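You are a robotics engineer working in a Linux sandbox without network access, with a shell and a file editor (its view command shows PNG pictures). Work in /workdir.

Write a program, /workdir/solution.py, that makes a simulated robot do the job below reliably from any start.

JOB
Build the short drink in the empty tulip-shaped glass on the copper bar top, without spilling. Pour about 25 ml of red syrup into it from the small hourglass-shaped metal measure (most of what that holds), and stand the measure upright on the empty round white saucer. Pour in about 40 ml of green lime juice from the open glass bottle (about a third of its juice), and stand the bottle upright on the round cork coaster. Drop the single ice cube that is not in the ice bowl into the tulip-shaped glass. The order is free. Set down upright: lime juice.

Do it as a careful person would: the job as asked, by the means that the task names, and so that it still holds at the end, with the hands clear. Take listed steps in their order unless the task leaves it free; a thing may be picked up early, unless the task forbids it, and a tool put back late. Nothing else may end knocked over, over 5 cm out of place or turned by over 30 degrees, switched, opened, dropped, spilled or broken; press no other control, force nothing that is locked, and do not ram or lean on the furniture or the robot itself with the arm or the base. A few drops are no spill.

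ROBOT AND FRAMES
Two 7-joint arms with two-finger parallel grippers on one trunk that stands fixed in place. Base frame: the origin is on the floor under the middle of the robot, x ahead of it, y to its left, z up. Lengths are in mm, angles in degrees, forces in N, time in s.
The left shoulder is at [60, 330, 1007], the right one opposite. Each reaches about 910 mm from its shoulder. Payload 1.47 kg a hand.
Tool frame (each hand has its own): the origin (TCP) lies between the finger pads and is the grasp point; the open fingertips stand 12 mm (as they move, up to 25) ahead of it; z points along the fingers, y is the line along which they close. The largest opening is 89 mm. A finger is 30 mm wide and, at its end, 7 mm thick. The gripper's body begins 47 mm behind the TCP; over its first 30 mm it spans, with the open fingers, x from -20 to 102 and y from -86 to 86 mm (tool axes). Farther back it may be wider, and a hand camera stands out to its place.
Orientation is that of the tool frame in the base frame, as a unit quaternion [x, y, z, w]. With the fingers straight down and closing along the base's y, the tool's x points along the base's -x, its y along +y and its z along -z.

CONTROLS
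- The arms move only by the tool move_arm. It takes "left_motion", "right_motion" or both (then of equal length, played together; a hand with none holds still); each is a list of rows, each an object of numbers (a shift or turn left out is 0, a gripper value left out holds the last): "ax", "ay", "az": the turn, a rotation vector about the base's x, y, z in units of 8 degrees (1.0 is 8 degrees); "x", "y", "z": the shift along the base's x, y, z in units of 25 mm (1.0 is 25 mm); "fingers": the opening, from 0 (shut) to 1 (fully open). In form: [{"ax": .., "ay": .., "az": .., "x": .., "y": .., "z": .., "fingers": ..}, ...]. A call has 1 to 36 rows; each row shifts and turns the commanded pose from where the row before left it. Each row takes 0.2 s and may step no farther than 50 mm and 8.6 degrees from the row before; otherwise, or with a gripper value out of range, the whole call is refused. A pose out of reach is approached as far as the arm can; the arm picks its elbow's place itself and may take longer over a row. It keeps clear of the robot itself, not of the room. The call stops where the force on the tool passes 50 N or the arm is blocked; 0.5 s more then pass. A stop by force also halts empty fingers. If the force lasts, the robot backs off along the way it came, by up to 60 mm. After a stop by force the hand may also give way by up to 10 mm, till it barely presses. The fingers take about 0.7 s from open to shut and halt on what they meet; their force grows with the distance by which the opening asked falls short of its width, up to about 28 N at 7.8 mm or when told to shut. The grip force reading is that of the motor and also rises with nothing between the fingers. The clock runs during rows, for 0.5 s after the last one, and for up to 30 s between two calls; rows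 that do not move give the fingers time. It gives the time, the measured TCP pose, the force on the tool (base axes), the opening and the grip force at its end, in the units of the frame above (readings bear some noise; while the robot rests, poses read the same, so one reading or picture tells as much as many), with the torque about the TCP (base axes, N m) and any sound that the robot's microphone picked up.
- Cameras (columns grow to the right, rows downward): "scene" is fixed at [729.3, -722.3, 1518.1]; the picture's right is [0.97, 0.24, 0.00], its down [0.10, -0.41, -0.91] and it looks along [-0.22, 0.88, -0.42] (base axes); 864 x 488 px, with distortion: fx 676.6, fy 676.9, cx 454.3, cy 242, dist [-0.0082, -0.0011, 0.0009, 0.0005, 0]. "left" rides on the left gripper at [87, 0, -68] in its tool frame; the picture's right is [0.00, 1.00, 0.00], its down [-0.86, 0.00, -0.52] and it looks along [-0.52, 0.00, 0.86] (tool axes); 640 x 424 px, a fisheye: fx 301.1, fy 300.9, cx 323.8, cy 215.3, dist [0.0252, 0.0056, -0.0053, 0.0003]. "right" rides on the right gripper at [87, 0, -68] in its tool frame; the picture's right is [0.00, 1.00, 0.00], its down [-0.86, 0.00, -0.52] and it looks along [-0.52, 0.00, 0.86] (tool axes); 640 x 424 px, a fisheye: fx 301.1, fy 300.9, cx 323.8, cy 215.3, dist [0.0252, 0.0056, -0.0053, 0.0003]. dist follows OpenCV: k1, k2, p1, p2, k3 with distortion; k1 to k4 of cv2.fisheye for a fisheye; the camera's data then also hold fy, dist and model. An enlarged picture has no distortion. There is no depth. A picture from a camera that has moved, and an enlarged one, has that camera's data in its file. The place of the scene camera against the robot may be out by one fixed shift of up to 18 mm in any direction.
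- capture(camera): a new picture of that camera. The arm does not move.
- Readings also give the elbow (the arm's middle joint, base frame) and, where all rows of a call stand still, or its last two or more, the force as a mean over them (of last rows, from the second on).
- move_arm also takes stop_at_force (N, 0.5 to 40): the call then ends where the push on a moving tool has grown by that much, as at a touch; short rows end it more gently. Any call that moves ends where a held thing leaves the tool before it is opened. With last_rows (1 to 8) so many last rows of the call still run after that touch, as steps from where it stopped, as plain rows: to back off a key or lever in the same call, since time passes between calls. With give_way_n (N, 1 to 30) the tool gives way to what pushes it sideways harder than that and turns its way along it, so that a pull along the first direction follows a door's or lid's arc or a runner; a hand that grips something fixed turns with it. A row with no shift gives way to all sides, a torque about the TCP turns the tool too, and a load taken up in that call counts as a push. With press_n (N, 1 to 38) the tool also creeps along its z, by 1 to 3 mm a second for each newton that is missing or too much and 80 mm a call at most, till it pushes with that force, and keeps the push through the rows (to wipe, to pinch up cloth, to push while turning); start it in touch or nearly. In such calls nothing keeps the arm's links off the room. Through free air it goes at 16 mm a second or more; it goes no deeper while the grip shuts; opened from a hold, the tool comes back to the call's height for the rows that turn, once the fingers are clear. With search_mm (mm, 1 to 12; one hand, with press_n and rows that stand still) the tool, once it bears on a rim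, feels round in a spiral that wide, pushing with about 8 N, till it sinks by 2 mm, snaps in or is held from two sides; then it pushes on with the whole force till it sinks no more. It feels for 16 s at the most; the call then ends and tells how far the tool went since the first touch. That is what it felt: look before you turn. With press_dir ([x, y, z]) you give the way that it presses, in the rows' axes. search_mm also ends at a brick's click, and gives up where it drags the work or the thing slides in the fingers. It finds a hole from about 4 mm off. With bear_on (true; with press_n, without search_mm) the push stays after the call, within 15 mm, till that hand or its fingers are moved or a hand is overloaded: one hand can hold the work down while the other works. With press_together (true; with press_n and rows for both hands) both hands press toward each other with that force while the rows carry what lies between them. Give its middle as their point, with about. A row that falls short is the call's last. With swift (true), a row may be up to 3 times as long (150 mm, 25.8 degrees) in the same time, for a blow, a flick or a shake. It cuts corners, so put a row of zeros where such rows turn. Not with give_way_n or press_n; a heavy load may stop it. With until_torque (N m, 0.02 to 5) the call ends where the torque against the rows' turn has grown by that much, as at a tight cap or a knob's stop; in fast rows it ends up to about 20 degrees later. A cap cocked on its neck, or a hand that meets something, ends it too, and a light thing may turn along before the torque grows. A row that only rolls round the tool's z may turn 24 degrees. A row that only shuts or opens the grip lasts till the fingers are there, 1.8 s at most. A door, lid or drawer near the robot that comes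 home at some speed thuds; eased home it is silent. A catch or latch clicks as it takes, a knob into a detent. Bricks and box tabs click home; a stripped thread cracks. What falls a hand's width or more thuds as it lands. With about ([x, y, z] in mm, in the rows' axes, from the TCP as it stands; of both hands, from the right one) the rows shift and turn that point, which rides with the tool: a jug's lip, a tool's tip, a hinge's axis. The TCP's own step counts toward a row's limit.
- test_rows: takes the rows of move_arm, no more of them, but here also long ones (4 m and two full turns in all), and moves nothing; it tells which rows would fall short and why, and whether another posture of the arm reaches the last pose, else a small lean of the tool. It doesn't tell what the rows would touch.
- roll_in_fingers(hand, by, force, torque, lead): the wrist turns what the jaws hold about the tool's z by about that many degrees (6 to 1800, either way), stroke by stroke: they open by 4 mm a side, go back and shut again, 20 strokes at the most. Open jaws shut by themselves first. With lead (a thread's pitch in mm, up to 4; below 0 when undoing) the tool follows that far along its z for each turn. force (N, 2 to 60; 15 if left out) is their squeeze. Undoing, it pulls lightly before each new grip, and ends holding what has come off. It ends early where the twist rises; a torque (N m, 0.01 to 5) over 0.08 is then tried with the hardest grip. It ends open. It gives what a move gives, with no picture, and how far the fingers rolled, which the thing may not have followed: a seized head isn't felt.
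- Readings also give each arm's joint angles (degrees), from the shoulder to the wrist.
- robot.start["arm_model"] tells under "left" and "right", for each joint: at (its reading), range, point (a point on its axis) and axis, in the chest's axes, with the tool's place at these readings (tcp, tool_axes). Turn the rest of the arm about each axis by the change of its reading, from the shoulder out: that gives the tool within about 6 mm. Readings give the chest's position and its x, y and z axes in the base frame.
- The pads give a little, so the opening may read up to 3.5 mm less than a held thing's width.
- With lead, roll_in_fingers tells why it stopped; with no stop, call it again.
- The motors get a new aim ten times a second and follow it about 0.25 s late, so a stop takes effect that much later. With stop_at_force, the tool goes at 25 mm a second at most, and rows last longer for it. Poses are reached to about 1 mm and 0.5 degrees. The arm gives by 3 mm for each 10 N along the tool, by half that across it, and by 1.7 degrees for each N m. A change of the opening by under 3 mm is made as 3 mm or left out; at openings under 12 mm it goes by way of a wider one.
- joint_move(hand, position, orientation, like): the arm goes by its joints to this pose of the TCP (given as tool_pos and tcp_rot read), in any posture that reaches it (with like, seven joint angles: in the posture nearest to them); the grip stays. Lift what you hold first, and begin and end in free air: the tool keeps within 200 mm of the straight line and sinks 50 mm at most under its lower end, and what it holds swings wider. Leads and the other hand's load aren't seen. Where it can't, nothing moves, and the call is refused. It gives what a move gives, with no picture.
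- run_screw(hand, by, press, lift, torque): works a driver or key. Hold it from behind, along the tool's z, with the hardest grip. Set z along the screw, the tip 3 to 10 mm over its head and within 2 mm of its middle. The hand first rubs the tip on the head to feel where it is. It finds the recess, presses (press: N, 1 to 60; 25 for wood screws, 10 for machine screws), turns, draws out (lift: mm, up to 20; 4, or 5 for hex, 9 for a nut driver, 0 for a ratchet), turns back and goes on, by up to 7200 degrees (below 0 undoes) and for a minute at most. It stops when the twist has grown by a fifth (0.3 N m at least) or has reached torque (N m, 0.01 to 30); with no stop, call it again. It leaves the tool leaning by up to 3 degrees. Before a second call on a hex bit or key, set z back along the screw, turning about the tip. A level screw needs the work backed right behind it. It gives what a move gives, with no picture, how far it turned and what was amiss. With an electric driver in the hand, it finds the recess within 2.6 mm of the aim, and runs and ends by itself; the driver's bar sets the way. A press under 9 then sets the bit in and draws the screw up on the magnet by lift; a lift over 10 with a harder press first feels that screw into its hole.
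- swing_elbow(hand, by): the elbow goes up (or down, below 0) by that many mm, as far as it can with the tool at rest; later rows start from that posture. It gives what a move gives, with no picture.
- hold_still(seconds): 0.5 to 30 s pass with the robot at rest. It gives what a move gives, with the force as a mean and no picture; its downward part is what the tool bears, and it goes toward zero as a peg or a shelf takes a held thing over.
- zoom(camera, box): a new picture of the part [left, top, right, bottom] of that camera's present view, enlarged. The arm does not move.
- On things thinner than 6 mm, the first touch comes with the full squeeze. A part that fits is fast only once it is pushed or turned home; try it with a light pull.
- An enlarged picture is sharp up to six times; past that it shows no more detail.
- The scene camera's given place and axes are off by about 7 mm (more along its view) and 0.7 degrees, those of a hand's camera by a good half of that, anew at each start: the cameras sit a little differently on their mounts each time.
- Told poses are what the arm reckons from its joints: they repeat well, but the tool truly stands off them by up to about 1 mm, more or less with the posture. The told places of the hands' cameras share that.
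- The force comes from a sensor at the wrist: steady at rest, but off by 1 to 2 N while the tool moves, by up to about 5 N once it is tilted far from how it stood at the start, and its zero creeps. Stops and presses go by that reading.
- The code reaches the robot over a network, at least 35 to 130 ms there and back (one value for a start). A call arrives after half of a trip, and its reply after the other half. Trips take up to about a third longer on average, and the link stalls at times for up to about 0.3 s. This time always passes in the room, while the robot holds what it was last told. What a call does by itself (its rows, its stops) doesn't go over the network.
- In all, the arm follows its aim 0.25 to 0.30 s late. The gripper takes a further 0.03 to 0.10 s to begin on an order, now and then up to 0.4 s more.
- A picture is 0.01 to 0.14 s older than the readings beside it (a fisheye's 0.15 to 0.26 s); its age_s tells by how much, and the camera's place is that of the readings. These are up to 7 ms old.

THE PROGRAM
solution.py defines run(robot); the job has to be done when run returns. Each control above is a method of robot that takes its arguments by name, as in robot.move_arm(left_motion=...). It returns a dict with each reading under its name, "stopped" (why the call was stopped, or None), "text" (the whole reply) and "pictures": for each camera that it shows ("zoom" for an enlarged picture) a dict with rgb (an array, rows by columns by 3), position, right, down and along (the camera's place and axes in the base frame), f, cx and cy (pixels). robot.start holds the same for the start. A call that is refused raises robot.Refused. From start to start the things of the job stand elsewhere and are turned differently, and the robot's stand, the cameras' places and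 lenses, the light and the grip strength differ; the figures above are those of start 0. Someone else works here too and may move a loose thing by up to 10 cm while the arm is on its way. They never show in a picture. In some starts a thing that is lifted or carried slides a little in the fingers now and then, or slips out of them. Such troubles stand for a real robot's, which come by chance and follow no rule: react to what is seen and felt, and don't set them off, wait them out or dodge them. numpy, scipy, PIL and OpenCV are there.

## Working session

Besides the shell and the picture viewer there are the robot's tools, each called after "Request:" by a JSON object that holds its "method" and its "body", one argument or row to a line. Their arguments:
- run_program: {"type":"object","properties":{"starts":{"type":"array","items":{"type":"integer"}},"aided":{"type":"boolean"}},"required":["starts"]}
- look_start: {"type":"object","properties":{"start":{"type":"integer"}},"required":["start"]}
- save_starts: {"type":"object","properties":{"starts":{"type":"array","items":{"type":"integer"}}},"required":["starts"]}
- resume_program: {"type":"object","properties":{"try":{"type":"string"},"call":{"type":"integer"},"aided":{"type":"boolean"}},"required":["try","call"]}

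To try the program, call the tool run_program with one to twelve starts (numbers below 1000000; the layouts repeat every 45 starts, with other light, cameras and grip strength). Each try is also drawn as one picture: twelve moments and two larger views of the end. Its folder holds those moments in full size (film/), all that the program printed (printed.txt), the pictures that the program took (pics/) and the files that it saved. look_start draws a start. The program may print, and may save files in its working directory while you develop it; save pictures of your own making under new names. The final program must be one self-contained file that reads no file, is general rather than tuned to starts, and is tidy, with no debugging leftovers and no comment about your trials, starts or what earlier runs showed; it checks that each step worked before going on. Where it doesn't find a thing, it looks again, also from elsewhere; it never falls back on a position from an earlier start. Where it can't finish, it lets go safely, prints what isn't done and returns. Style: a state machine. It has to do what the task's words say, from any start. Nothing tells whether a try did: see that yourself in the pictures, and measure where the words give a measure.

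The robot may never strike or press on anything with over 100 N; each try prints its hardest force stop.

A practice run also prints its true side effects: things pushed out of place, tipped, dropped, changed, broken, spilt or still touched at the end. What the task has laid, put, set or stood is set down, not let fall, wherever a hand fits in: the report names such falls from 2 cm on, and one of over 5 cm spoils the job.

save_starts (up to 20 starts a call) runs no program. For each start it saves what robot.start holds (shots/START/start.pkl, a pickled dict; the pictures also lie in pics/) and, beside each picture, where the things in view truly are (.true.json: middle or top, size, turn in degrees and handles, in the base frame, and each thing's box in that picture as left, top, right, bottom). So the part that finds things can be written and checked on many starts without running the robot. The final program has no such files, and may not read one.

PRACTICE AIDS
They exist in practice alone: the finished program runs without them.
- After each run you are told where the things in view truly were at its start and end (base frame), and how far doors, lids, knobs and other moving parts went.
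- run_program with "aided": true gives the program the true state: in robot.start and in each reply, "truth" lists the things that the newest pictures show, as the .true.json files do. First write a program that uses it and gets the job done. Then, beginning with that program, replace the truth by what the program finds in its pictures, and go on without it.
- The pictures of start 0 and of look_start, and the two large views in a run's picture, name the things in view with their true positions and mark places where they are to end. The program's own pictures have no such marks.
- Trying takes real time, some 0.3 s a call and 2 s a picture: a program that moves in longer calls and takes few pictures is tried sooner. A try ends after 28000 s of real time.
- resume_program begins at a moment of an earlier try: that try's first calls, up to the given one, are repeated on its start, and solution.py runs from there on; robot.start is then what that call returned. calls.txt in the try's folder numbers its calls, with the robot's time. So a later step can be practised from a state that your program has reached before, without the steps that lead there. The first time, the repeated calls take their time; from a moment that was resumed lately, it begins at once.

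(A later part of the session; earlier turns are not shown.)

Request:
{"method": "run_program", "body": {
  "starts": [12,13,14,15,16,17],
  "aided": true
}}

```text
start 12: the program crashed; ended at 0 s after 0 calls; force stops 0; side effects: none; picture: runs/030_start12/film.png
truly, at the start (base frame, mm): spirit measure middle [436.0, 208.0, 984.0], turned 136.0 degrees; tulip glass middle [528.0, -23.0, 995.0], turned 50.0 degrees; saucer middle [797.0, 153.0, 950.0], turned -65.0 degrees; lime juice bottle middle [571.0, 303.0, 1025.0], turned 121.0 degrees; coaster middle [782.0, -51.0, 943.0], turned 80.0 degrees; ice cube middle [468.0, 121.0, 952.0], turned 175.0 degrees; mint sprig middle [438.0, 340.0, 1106.0], turned 64.0 degrees; nozzle cap middle [525.0, -338.0, 1113.0], turned 90.0 degrees; juice cup middle [472.0, -232.0, 975.0], turned 90.0 degrees; long mocktail middle [438.0, 340.0, 1018.0], turned 90.0 degrees; bottle cap middle [406.0, 466.0, 1106.0], turned 100.0 degrees; nozzle cap middle [489.0, 436.0, 1113.0], turned 90.0 degrees; hibiscus syrup bottle middle [525.0, -338.0, 1021.0], turned 90.0 degrees; cocktail strainer middle [418.0, -321.0, 947.0], turned 90.0 degrees; tin lid middle [666.0, -206.0, 1085.0], turned 118.0 degrees; glass bottle middle [406.0, 466.0, 1025.0], turned 100.0 degrees
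truly, at the end (base frame, mm): spirit measure middle [436.0, 208.0, 984.0], turned 136.0 degrees; tulip glass middle [528.0, -23.0, 995.0], turned 50.0 degrees; saucer middle [797.0, 153.0, 950.0], turned -65.0 degrees; lime juice bottle middle [571.0, 303.0, 1025.0], turned 121.0 degrees; coaster middle [782.0, -51.0, 943.0], turned 80.0 degrees; ice cube middle [468.0, 121.0, 952.0], turned 175.0 degrees; mint sprig middle [438.0, 340.0, 1106.0], turned 64.0 degrees; nozzle cap middle [525.0, -338.0, 1113.0], turned 90.0 degrees; juice cup middle [472.0, -232.0, 975.0], turned 90.0 degrees; long mocktail middle [438.0, 340.0, 1018.0], turned 90.0 degrees; bottle cap middle [406.0, 466.0, 1106.0], turned 100.0 degrees; nozzle cap middle [489.0, 436.0, 1113.0], turned 90.0 degrees; hibiscus syrup bottle middle [525.0, -338.0, 1021.0], turned 90.0 degrees; cocktail strainer middle [418.0, -321.0, 947.0], turned 90.0 degrees; tin lid middle [666.0, -206.0, 1085.0], turned 118.0 degrees; glass bottle middle [406.0, 466.0, 1025.0], turned 100.0 degrees
Traceback (most recent call last):
  File "solution.py", line 1344
    rig.travel(hand, plan['ready_q'][0], room); WATCH[0] = None
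IndentationError: unexpected indent

start 13: the program crashed; ended at 0 s after 0 calls; force stops 0; side effects: none; picture: runs/030_start13/film.png
truly, at the start (base frame, mm): spirit measure middle [471.0, 224.0, 984.0], turned 91.0 degrees; tulip glass middle [497.0, 137.0, 995.0], turned -89.0 degrees; saucer middle [904.0, 175.0, 950.0], turned 14.0 degrees; lime juice bottle middle [558.0, 381.0, 1025.0], turned 105.0 degrees; coaster middle [692.0, 178.0, 943.0], turned 172.0 degrees; ice cube middle [593.0, 238.0, 952.0], turned -74.0 degrees; mint sprig middle [438.0, 490.0, 1106.0], turned 64.0 degrees; nozzle cap middle [525.0, -188.0, 1113.0], turned 90.0 degrees; juice cup middle [472.0, -82.0, 975.0], turned 90.0 degrees; hibiscus syrup bottle middle [525.0, -188.0, 1021.0], turned 90.0 degrees; cocktail strainer middle [418.0, -171.0, 947.0], turned 90.0 degrees; long mocktail middle [438.0, 490.0, 1018.0], turned 90.0 degrees; tin lid middle [666.0, -56.0, 1085.0], turned 118.0 degrees; bottle cap middle [406.0, 616.0, 1106.0], turned 100.0 degrees; nozzle cap middle [489.0, 586.0, 1113.0], turned 90.0 degrees; tea tin middle [666.0, -56.0, 1015.0], turned 118.0 degrees
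truly, at the end (base frame, mm): spirit measure middle [471.0, 224.0, 984.0], turned 91.0 degrees; tulip glass middle [497.0, 137.0, 995.0], turned -89.0 degrees; saucer middle [904.0, 175.0, 950.0], turned 14.0 degrees; lime juice bottle middle [558.0, 381.0, 1025.0], turned 105.0 degrees; coaster middle [692.0, 178.0, 943.0], turned 172.0 degrees; ice cube middle [593.0, 238.0, 952.0], turned -74.0 degrees; mint sprig middle [438.0, 490.0, 1106.0], turned 64.0 degrees; nozzle cap middle [525.0, -188.0, 1113.0], turned 90.0 degrees; juice cup middle [472.0, -82.0, 975.0], turned 90.0 degrees; hibiscus syrup bottle middle [525.0, -188.0, 1021.0], turned 90.0 degrees; cocktail strainer middle [418.0, -171.0, 947.0], turned 90.0 degrees; long mocktail middle [438.0, 490.0, 1018.0], turned 90.0 degrees; tin lid middle [666.0, -56.0, 1085.0], turned 118.0 degrees; bottle cap middle [406.0, 616.0, 1106.0], turned 100.0 degrees; nozzle cap middle [489.0, 586.0, 1113.0], turned 90.0 degrees; tea tin middle [666.0, -56.0, 1015.0], turned 118.0 degrees
Traceback (most recent call last):
  File "solution.py", line 1344
    rig.travel(hand, plan['ready_q'][0], room); WATCH[0] = None
IndentationError: unexpected indent

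start 14: the program crashed; ended at 0 s after 0 calls; force stops 0; side effects: none; picture: runs/030_start14/film.png
truly, at the start (base frame, mm): spirit measure middle [646.0, -30.0, 984.0], turned -64.0 degrees; tulip glass middle [524.0, 82.0, 995.0], turned -35.0 degrees; saucer middle [812.0, 188.0, 950.0], turned -7.0 degrees; lime juice bottle middle [423.0, 232.0, 1025.0], turned -121.0 degrees; coaster middle [847.0, 28.0, 943.0], turned -95.0 degrees; ice cube middle [382.0, -120.0, 952.0], turned -73.0 degrees; nozzle cap middle [525.0, -288.0, 1113.0], turned 90.0 degrees; hibiscus syrup bottle middle [525.0, -288.0, 1021.0], turned 90.0 degrees; shaker tin middle [515.0, -420.0, 1027.0], turned 90.0 degrees; cocktail strainer middle [418.0, -271.0, 947.0], turned 90.0 degrees; shaker top middle [450.0, -535.0, 1004.0], turned 90.0 degrees; juice cup middle [472.0, -182.0, 975.0], turned 90.0 degrees; tin lid middle [666.0, -156.0, 1085.0], turned 118.0 degrees; cardamom jar middle [665.0, -375.0, 1000.0], turned 90.0 degrees; mint sprig middle [438.0, 390.0, 1106.0], turned 64.0 degrees; tea tin middle [666.0, -156.0, 1015.0], turned 118.0 degrees
truly, at the end (base frame, mm): spirit measure middle [646.0, -30.0, 984.0], turned -64.0 degrees; tulip glass middle [524.0, 82.0, 995.0], turned -35.0 degrees; saucer middle [812.0, 188.0, 950.0], turned -7.0 degrees; lime juice bottle middle [423.0, 232.0, 1025.0], turned -121.0 degrees; coaster middle [847.0, 28.0, 943.0], turned -95.0 degrees; ice cube middle [382.0, -120.0, 952.0], turned -73.0 degrees; nozzle cap middle [525.0, -288.0, 1113.0], turned 90.0 degrees; hibiscus syrup bottle middle [525.0, -288.0, 1021.0], turned 90.0 degrees; shaker tin middle [515.0, -420.0, 1027.0], turned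 90.0 degrees; cocktail strainer middle [418.0, -271.0, 947.0], turned 90.0 degrees; shaker top middle [450.0, -535.0, 1004.0], turned 90.0 degrees; juice cup middle [472.0, -182.0, 975.0], turned 90.0 degrees; tin lid middle [666.0, -156.0, 1085.0], turned 118.0 degrees; cardamom jar middle [665.0, -375.0, 1000.0], turned 90.0 degrees; mint sprig middle [438.0, 390.0, 1106.0], turned 64.0 degrees; tea tin middle [666.0, -156.0, 1015.0], turned 118.0 degrees
Traceback (most recent call last):
  File "solution.py", line 1344
    rig.travel(hand, plan['ready_q'][0], room); WATCH[0] = None
IndentationError: unexpected indent

start 15: the program crashed; ended at 0 s after 0 calls; force stops 0; side effects: none; picture: runs/030_start15/film.png
truly, at the start (base frame, mm): spirit measure middle [612.0, 333.0, 984.0], turned 158.0 degrees; tulip glass middle [559.0, 95.0, 995.0], turned -157.0 degrees; saucer middle [756.0, 224.0, 950.0], turned 150.0 degrees; lime juice bottle middle [403.0, 16.0, 1025.0], turned 136.0 degrees; coaster middle [762.0, 26.0, 943.0], turned -73.0 degrees; ice cube middle [474.0, 114.0, 952.0], turned -111.0 degrees; bottle cap middle [406.0, 516.0, 1106.0], turned 100.0 degrees; nozzle cap middle [489.0, 486.0, 1113.0], turned 90.0 degrees; nozzle cap middle [525.0, -288.0, 1113.0], turned 90.0 degrees; mint sprig middle [438.0, 390.0, 1106.0], turned 64.0 degrees; glass bottle middle [406.0, 516.0, 1025.0], turned 100.0 degrees; juice cup middle [472.0, -182.0, 975.0], turned 90.0 degrees; hibiscus syrup bottle middle [525.0, -288.0, 1021.0], turned 90.0 degrees; cocktail strainer middle [418.0, -271.0, 947.0], turned 90.0 degrees; tea syrup bottle middle [489.0, 486.0, 1021.0], turned 90.0 degrees; tin lid middle [666.0, -156.0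, 1085.0], turned 118.0 degrees
truly, at the end (base frame, mm): spirit measure middle [612.0, 333.0, 984.0], turned 158.0 degrees; tulip glass middle [559.0, 95.0, 995.0], turned -157.0 degrees; saucer middle [756.0, 224.0, 950.0], turned 150.0 degrees; lime juice bottle middle [403.0, 16.0, 1025.0], turned 136.0 degrees; coaster middle [762.0, 26.0, 943.0], turned -73.0 degrees; ice cube middle [474.0, 114.0, 952.0], turned -111.0 degrees; bottle cap middle [406.0, 516.0, 1106.0], turned 100.0 degrees; nozzle cap middle [489.0, 486.0, 1113.0], turned 90.0 degrees; nozzle cap middle [525.0, -288.0, 1113.0], turned 90.0 degrees; mint sprig middle [438.0, 390.0, 1106.0], turned 64.0 degrees; glass bottle middle [406.0, 516.0, 1025.0], turned 100.0 degrees; juice cup middle [472.0, -182.0, 975.0], turned 90.0 degrees; hibiscus syrup bottle middle [525.0, -288.0, 1021.0], turned 90.0 degrees; cocktail strainer middle [418.0, -271.0, 947.0], turned 90.0 degrees; tea syrup bottle middle [489.0, 486.0, 1021.0], turned 90.0 degrees; tin lid middle [666.0, -156.0, 1085.0], turned 118.0 degrees
Traceback (most recent call last):
  File "solution.py", line 1344
    rig.travel(hand, plan['ready_q'][0], room); WATCH[0] = None
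IndentationError: unexpected indent

start 16: the program crashed; ended at 0 s after 0 calls; force stops 0; side effects: none; picture: runs/030_start16/film.png
truly, at the start (base frame, mm): spirit measure middle [562.0, 211.0, 984.0], turned -135.0 degrees; tulip glass middle [487.0, -58.0, 995.0], turned -65.0 degrees; saucer middle [866.0, 36.0, 950.0], turned -127.0 degrees; lime juice bottle middle [570.0, 314.0, 1025.0], turned 63.0 degrees; coaster middle [663.0, 102.0, 943.0], turned -105.0 degrees; ice cube middle [567.0, 76.0, 952.0], turned 136.0 degrees; mint sprig middle [438.0, 390.0, 1106.0], turned 64.0 degrees; nozzle cap middle [525.0, -288.0, 1113.0], turned 90.0 degrees; juice cup middle [472.0, -182.0, 975.0], turned 90.0 degrees; hibiscus syrup bottle middle [525.0, -288.0, 1021.0], turned 90.0 degrees; tin lid middle [666.0, -156.0, 1085.0], turned 118.0 degrees; cocktail strainer middle [418.0, -271.0, 947.0], turned 90.0 degrees; bottle cap middle [406.0, 516.0, 1106.0], turned 100.0 degrees; long mocktail middle [438.0, 390.0, 1018.0], turned 90.0 degrees; nozzle cap middle [489.0, 486.0, 1113.0], turned 90.0 degrees; tea tin middle [666.0, -156.0, 1015.0], turned 118.0 degrees
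truly, at the end (base frame, mm): spirit measure middle [562.0, 211.0, 984.0], turned -135.0 degrees; tulip glass middle [487.0, -58.0, 995.0], turned -65.0 degrees; saucer middle [866.0, 36.0, 950.0], turned -127.0 degrees; lime juice bottle middle [570.0, 314.0, 1025.0], turned 63.0 degrees; coaster middle [663.0, 102.0, 943.0], turned -105.0 degrees; ice cube middle [567.0, 76.0, 952.0], turned 136.0 degrees; mint sprig middle [438.0, 390.0, 1106.0], turned 64.0 degrees; nozzle cap middle [525.0, -288.0, 1113.0], turned 90.0 degrees; juice cup middle [472.0, -182.0, 975.0], turned 90.0 degrees; hibiscus syrup bottle middle [525.0, -288.0, 1021.0], turned 90.0 degrees; tin lid middle [666.0, -156.0, 1085.0], turned 118.0 degrees; cocktail strainer middle [418.0, -271.0, 947.0], turned 90.0 degrees; bottle cap middle [406.0, 516.0, 1106.0], turned 100.0 degrees; long mocktail middle [438.0, 390.0, 1018.0], turned 90.0 degrees; nozzle cap middle [489.0, 486.0, 1113.0], turned 90.0 degrees; tea tin middle [666.0, -156.0, 1015.0], turned 118.0 degrees
Traceback (most recent call last):
  File "solution.py", line 1344
    rig.travel(hand, plan['ready_q'][0], room); WATCH[0] = None
IndentationError: unexpected indent

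start 17: the program crashed; ended at 0 s after 0 calls; force stops 0; side effects: none; picture: runs/030_start17/film.png
truly, at the start (base frame, mm): spirit measure middle [569.0, 242.0, 984.0], turned -23.0 degrees; tulip glass middle [744.0, -3.0, 995.0], turned 101.0 degrees; saucer middle [758.0, 222.0, 950.0], turned 7.0 degrees; lime juice bottle middle [590.0, 77.0, 1025.0], turned -81.0 degrees; coaster middle [911.0, -55.0, 943.0], turned -95.0 degrees; ice cube middle [767.0, -87.0, 952.0], turned -160.0 degrees; mint sprig middle [588.0, 340.0, 1106.0], turned 64.0 degrees
truly, at the end (base frame, mm): spirit measure middle [569.0, 242.0, 984.0], turned -23.0 degrees; tulip glass middle [744.0, -3.0, 995.0], turned 101.0 degrees; saucer middle [758.0, 222.0, 950.0], turned 7.0 degrees; lime juice bottle middle [590.0, 77.0, 1025.0], turned -81.0 degrees; coaster middle [911.0, -55.0, 943.0], turned -95.0 degrees; ice cube middle [767.0, -87.0, 952.0], turned -160.0 degrees; mint sprig middle [588.0, 340.0, 1106.0], turned 64.0 degrees
Traceback (most recent call last):
  File "solution.py", line 1344
    rig.travel(hand, plan['ready_q'][0], room); WATCH[0] = None
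IndentationError: unexpected indent
```

```bash
cd /workdir; ls; ls parts dev; wc -l parts/* dev/*.py; cat dev/x_pour.py
```

```text
dev
parts
pics
runs
shots
solution.py
start0
view
dev:
base.py
build.py
cam.py
carve.py
carve2.py
crop.py
draw.py
env.py
hull.py
ikfit.py
kin.py
last.sh
lay.py
lay2.py
links.pkl
mont.py
nullfit.py
nullfit2.py
offplan.py
p.py
shots.py
static.py
x_common.py
x_e1.py
x_e2.py
x_e3.py
x_exp.py
x_null.py
x_pour.py
x_resume1.py
x_shoot.py

parts:
a_head.py
b_things.py
c_arm.py
d_plan.py
e_rig.py
f_view.py
g_survey.py
    77 parts/a_head.py
   155 parts/b_things.py
   205 parts/c_arm.py
   353 parts/d_plan.py
   167 parts/e_rig.py
   172 parts/f_view.py
    60 parts/g_survey.py
    37 dev/base.py
     8 dev/build.py
    34 dev/cam.py
    23 dev/carve.py
    29 dev/carve2.py
     8 dev/crop.py
    13 dev/draw.py
    37 dev/env.py
    38 dev/hull.py
    12 dev/ikfit.py
    38 dev/kin.py
    26 dev/lay.py
    15 dev/lay2.py
    13 dev/mont.py
    22 dev/nullfit.py
    20 dev/nullfit2.py
    23 dev/offplan.py
    21 dev/p.py
    10 dev/shots.py
    23 dev/static.py
    72 dev/x_common.py
    13 dev/x_e1.py
    22 dev/x_e2.py
    18 dev/x_e3.py
    37 dev/x_exp.py
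    39 dev/x_null.py
   114 dev/x_pour.py
     6 dev/x_resume1.py
    29 dev/x_shoot.py
  1989 total
POURING = True
_js2 = Rig.joint_step
WATCH = [None]
def joint_step(self, hand, q):
    ok = _js2(self, hand, q)
    if WATCH[0]:
        p = self.pose(hand)[0]; d = np.linalg.norm(p-TRUTH[NAMES[WATCH[0]]]['centre'])
        if d < 260: shoot(self, 'way '+WATCH[0], hand); log('  way', NCALL, 'd %.0f' % np.linalg.norm(p-TRUTH[NAMES[WATCH[0]]]['centre']))
    return ok
Rig.joint_step = joint_step
def juice_level(pic, foot, yaw):
    z = np.arange(5, 60, 0.1); P = foot+z[:, None, None]*UP+33.3*heading(yaw+np.linspace(-50, 50, 101))
    X = (P-pic['position'])@np.array([pic['right'], pic['down'], pic['along']]).T
    uv = (pic['f']*X[..., :2]/X[..., 2:]+[pic['cx'], pic['cy']]).astype(np.float32)
    I = cv2.remap(pic['rgb'], uv[..., 0], uv[..., 1], cv2.INTER_LINEAR, borderMode=cv2.BORDER_REPLICATE).astype(float)
    g = ndimage.gaussian_filter1d(np.median(np.log(I[..., 0]+5)-np.log(I[..., 1]+5), 1), 5, order=1)
    return z[np.argmax(g)]
def run2(robot):
    rig = Rig(robot); note_truth(robot.start); shoot(rig, 'start', 'scene', robot.start['pictures']['scene'])
    views = survey(rig); pickle.dump((views, TRUTH, robot.start), open('survey.pkl', 'wb'))
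    def to_view(s):
        p, R = s['pose']; hb, hr = hand_balls(89.); c, r, _, _ = rig.arms[OTHER[s['hand']]].body(s['joints'][OTHER[s['hand']]], 89.)
        return View(s, s['hand'], np.r_[np.c_[p+hb@R.T, hr+2][2:], np.c_[c, r]])
    E = mount_errors([to_view(s) for s in views]); pickle.dump(E, open('mount.pkl', 'wb'))
    def cal(s):
        v = to_view(s).mount(E[s['hand']]); return dict(s, position=v.position, right=v.axes[0], down=v.axes[1], along=v.axes[2])
    room = true_room(); log({k: v[:2].tolist() for k, v in room.things.items()})
    parked = {h: rig.outline(h) for h in HANDS}; park_q = {h: rig.joints(h) for h in HANDS}
    to_pour, to_stand = {'measure', 'bottle'}, set(TASKS); moves = []
    for attempt in range(12):
        if not to_stand: break
        room = replace(true_room(), field=room.field)
        if 'cube' not in to_stand: room = room.without('cube')
        moves = moves or plan_moves(rig.arms, room, parked, to_pour, to_stand)
        m = moves.pop(0)
        hand, plan, v = m.hand, m.plan, m.name; other = OTHER[hand]; arm = rig.arms[hand]
        room = replace(room, other=rig.outline(other))
        log('MOVE', NCALL, v, hand, m.pours, m.spot, {k: np.round(plan[k][0], 1).tolist() for k in ('cost', 'pitch', 'opening', 'foot', 'grasp_yaw', 'way_in', 'pour_yaw', 'pour_side', 'stand_yaw') if k in plan})
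        rig.fingers(hand, plan['opening'][0], plan['opening'][0])
         rig.travel(hand, plan['ready_q'][0], room); WATCH[0] = None
        shoot(rig, 'ready '+v, hand); shoot(rig, 'watch ready '+v, other, zoom_at(rig, other, room.things[v]+50*UP, 150))
        if v == 'bottle': shoot(rig, 'z ready '+v, hand, zoom_at(rig, hand, room.things[v]+30*UP, 55))
        def moved(): return np.linalg.norm(true_room().things[v]-room.things[v]) > 5
        def back(): rig.travel(hand, park_q[hand], replace(true_room(), field=room.field, other=room.other)); moves.clear()
        if moved(): back(); continue
        planner = Planner(arm, room, 0.3, plan)
        plan = planner.approaches(plan, v, rig.joints(hand)); log('approach cost', plan['cost'])
        if not len(plan): back(); continue
        foot = room.things[v]; place, rot = upright_pose(plan, foot, plan['grasp_yaw'])
        rig.glide(hand, place+plan['way_in']*0.5, rot, CAREFUL); shoot(rig, 'half '+v, hand)
        if moved(): rig.glide(hand, place+plan['way_in'], rot, CAREFUL); back(); continue
        rig.glide(hand, place, rot, CAREFUL); shoot(rig, 'at '+v, hand)
        if moved(): rig.glide(hand, place+plan['way_in'], rot, CAREFUL); back(); continue
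        w0 = rig.weight(hand, 0.5); HELD[:] = [NAMES[v]]
        w = plan['width'][0]
        rig.fingers(hand, *np.arange(min(w+9, plan['opening'][0]), w-9, -3.2), 0, 0)
        shoot(rig, 'closed '+v, hand, foot=plan['foot'][0], pitch=plan['pitch'][0]); log('closed', NCALL, rig.state[hand+'_gripper_force'], in_hand(rig, hand, plan, v))
        if v == 'bottle': shoot(rig, 'z closed '+v, hand, zoom_at(rig, hand, foot+30*UP, 52)); standing = SHAPES[v].volume_at(juice_level(cal(SHOTS[-1]), foot, plan['grasp_yaw'][0]))
        rig.shift(hand, HOVER*UP, BRIMFUL)
        w1 = rig.weight(hand, 0.5); shoot(rig, 'lifted '+v, hand, foot=plan['foot'][0], pitch=plan['pitch'][0]); log('lifted', NCALL, 'weight %.3f' % (w1-w0), in_hand(rig, hand, plan, v))
        def carry(name):
            keys = carry_keys(plan, name)
            for ks in (keys[1:],):
                rig.glide(hand, np.concatenate([k[0] for k in ks]), np.concatenate([k[1] for k in ks]), BRIMFUL)
                shoot(rig, 'carry %s %s' % (name, v), hand, foot=plan['foot'][0], pitch=plan['pitch'][0]); ih = in_hand(rig, hand, plan, v)
                if np.abs(ih[0]).max() > 1.5 or ih[2] > 1: log('  carried', NCALL, ih)
            target = room.things['glass' if name == 'pour' else TASKS[v].stand]
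            shoot(rig, 'watch %s %s' % (name, v), other, zoom_at(rig, other, target+50*UP, 150)); shoot(rig, 'watch %s %s' % (name, v), 'scene', zoom_at(rig, 'scene', target+50*UP, 150))
            if np.linalg.norm(TRUTH[NAMES[v]]['centre']-rig.pose(hand)[0]) > 110: raise Trouble('dropped')
            for k in ('glass', 'saucer', 'coaster'):
                if np.linalg.norm(true_room().things[k]-room.things[k]) > 6: raise Trouble('moved '+k)
        def now(): return Batch(plan, q=rig.joints(hand)[None], cost=np.zeros(1), at=at[None], yaw=yaw)
        at, yaw = foot+HOVER*UP, plan['grasp_yaw']
        def retry(f):
            for planner.effort in (0.3, 1.5):
                p = f()
                if len(p): return p.best()
            raise Trouble('no replan')
        if m.pours:
            glass = room.things['glass']
            plan = retry(lambda: planner.set_downs(planner.pours(now(), v), v, m.spot)); log('replanned', plan['cost'], plan['pour_side'])
            carry('pour'); at, yaw = plan['pour_feet'][0, -1], plan['pour_yaw']
            log('at pour', NCALL, plan['pour_yaw']); shoot(rig, 'glass before '+v, other, zoom_at(rig, other, glass+55*UP, 75))
            def poses(tilts):
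                p, r = pour_poses(plan, v, glass, tilts); return p[0], r[0]
            if v == 'measure' and POURING:
                t = 54.; log(rig.play(hand, *poses(t*np.array([0.13, 0.42, 0.74, 1])), swift=True)); rig.weight(hand, 1.5)
                shoot(rig, 'tilt '+v, hand); rig.glide(hand, *poses(np.linspace(t, 0, 12)[1:]), BRISK)
            if v == 'bottle':
                def level():
                    p, R = rig.pose(hand); f = p+R@plan['foot'][0]
                    shoot(rig, 'z level', hand, zoom_at(rig, hand, f+30*UP, 52)); return SHAPES[v].volume_at(juice_level(cal(SHOTS[-1]), f, yaw[0]))
                v0 = level(); t = SHAPES[v].tilt_for(standing-40); log('juice', standing, v0, t)
                if POURING:
                    rig.glide(hand, *poses(np.linspace(0, 72, 13)[1:]), BRIMFUL); rig.glide(hand, *poses(np.linspace(72, t, 5)[1:]), Pace(40., 100., 4.)); rig.weight(hand, 2.)
                    rig.glide(hand, *poses(np.linspace(t, 0, 13)[1:]), BRISK); rig.weight(hand, 1.); log('juice', level())
            if POURING: rig.weight(hand, 1.5); shoot(rig, 'glass after '+v, other, zoom_at(rig, other, glass+55*UP, 75)); shoot(rig, 'after '+v, 'scene', zoom_at(rig, 'scene', glass+55*UP, 70)); shoot(rig, 'after '+v, hand)
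            planner.hint = plan; to_pour.discard(v)
        plan = retry(lambda: planner.set_downs(now(), v, m.spot)); log('replanned', plan['cost'])
        carry('stand')
        place, rot = upright_pose(plan, plan['stand_at'], plan['stand_yaw'])
        if v == 'cube' and m.spot is None: rig.glide(hand, place, rot, CAREFUL); shoot(rig, 'drop', hand)
        else:
            rig.glide(hand, place+19.5*UP, rot, CAREFUL)
            st = rig.play(hand, place+np.arange(18, -7, -1.5)[:, None]*UP, np.tile(rot, (17, 1, 1)), stop_at_force=3.0)
            log('down', NCALL, bool(st), rig.pose(hand)[0]-place, rig.state[hand+'_wrist_force'])
        w = rig.opening(hand)
        rig.fingers(hand, w+3, w+7, plan['release'][0], plan['release'][0]); shoot(rig, 'released '+v, hand)
        rig.shift(hand, plan['way_out'][0], CAREFUL); shoot(rig, 'left '+v, hand)
        log('left', NCALL, tr(v), plan['stand_at']); HELD[:] = []
        room.things[v] = plan['stand_at'][0]
        if m.spot is None: to_stand.discard(v)
        rig.travel(hand, park_q[hand], room); rig.fingers(hand, 89, 89); shoot(rig, 'parked '+v, hand)
    for h in ('scene',)+HANDS: shoot(rig, 'end', h, zoom_at(rig, h, room.things['glass']+55*UP, 75))
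```

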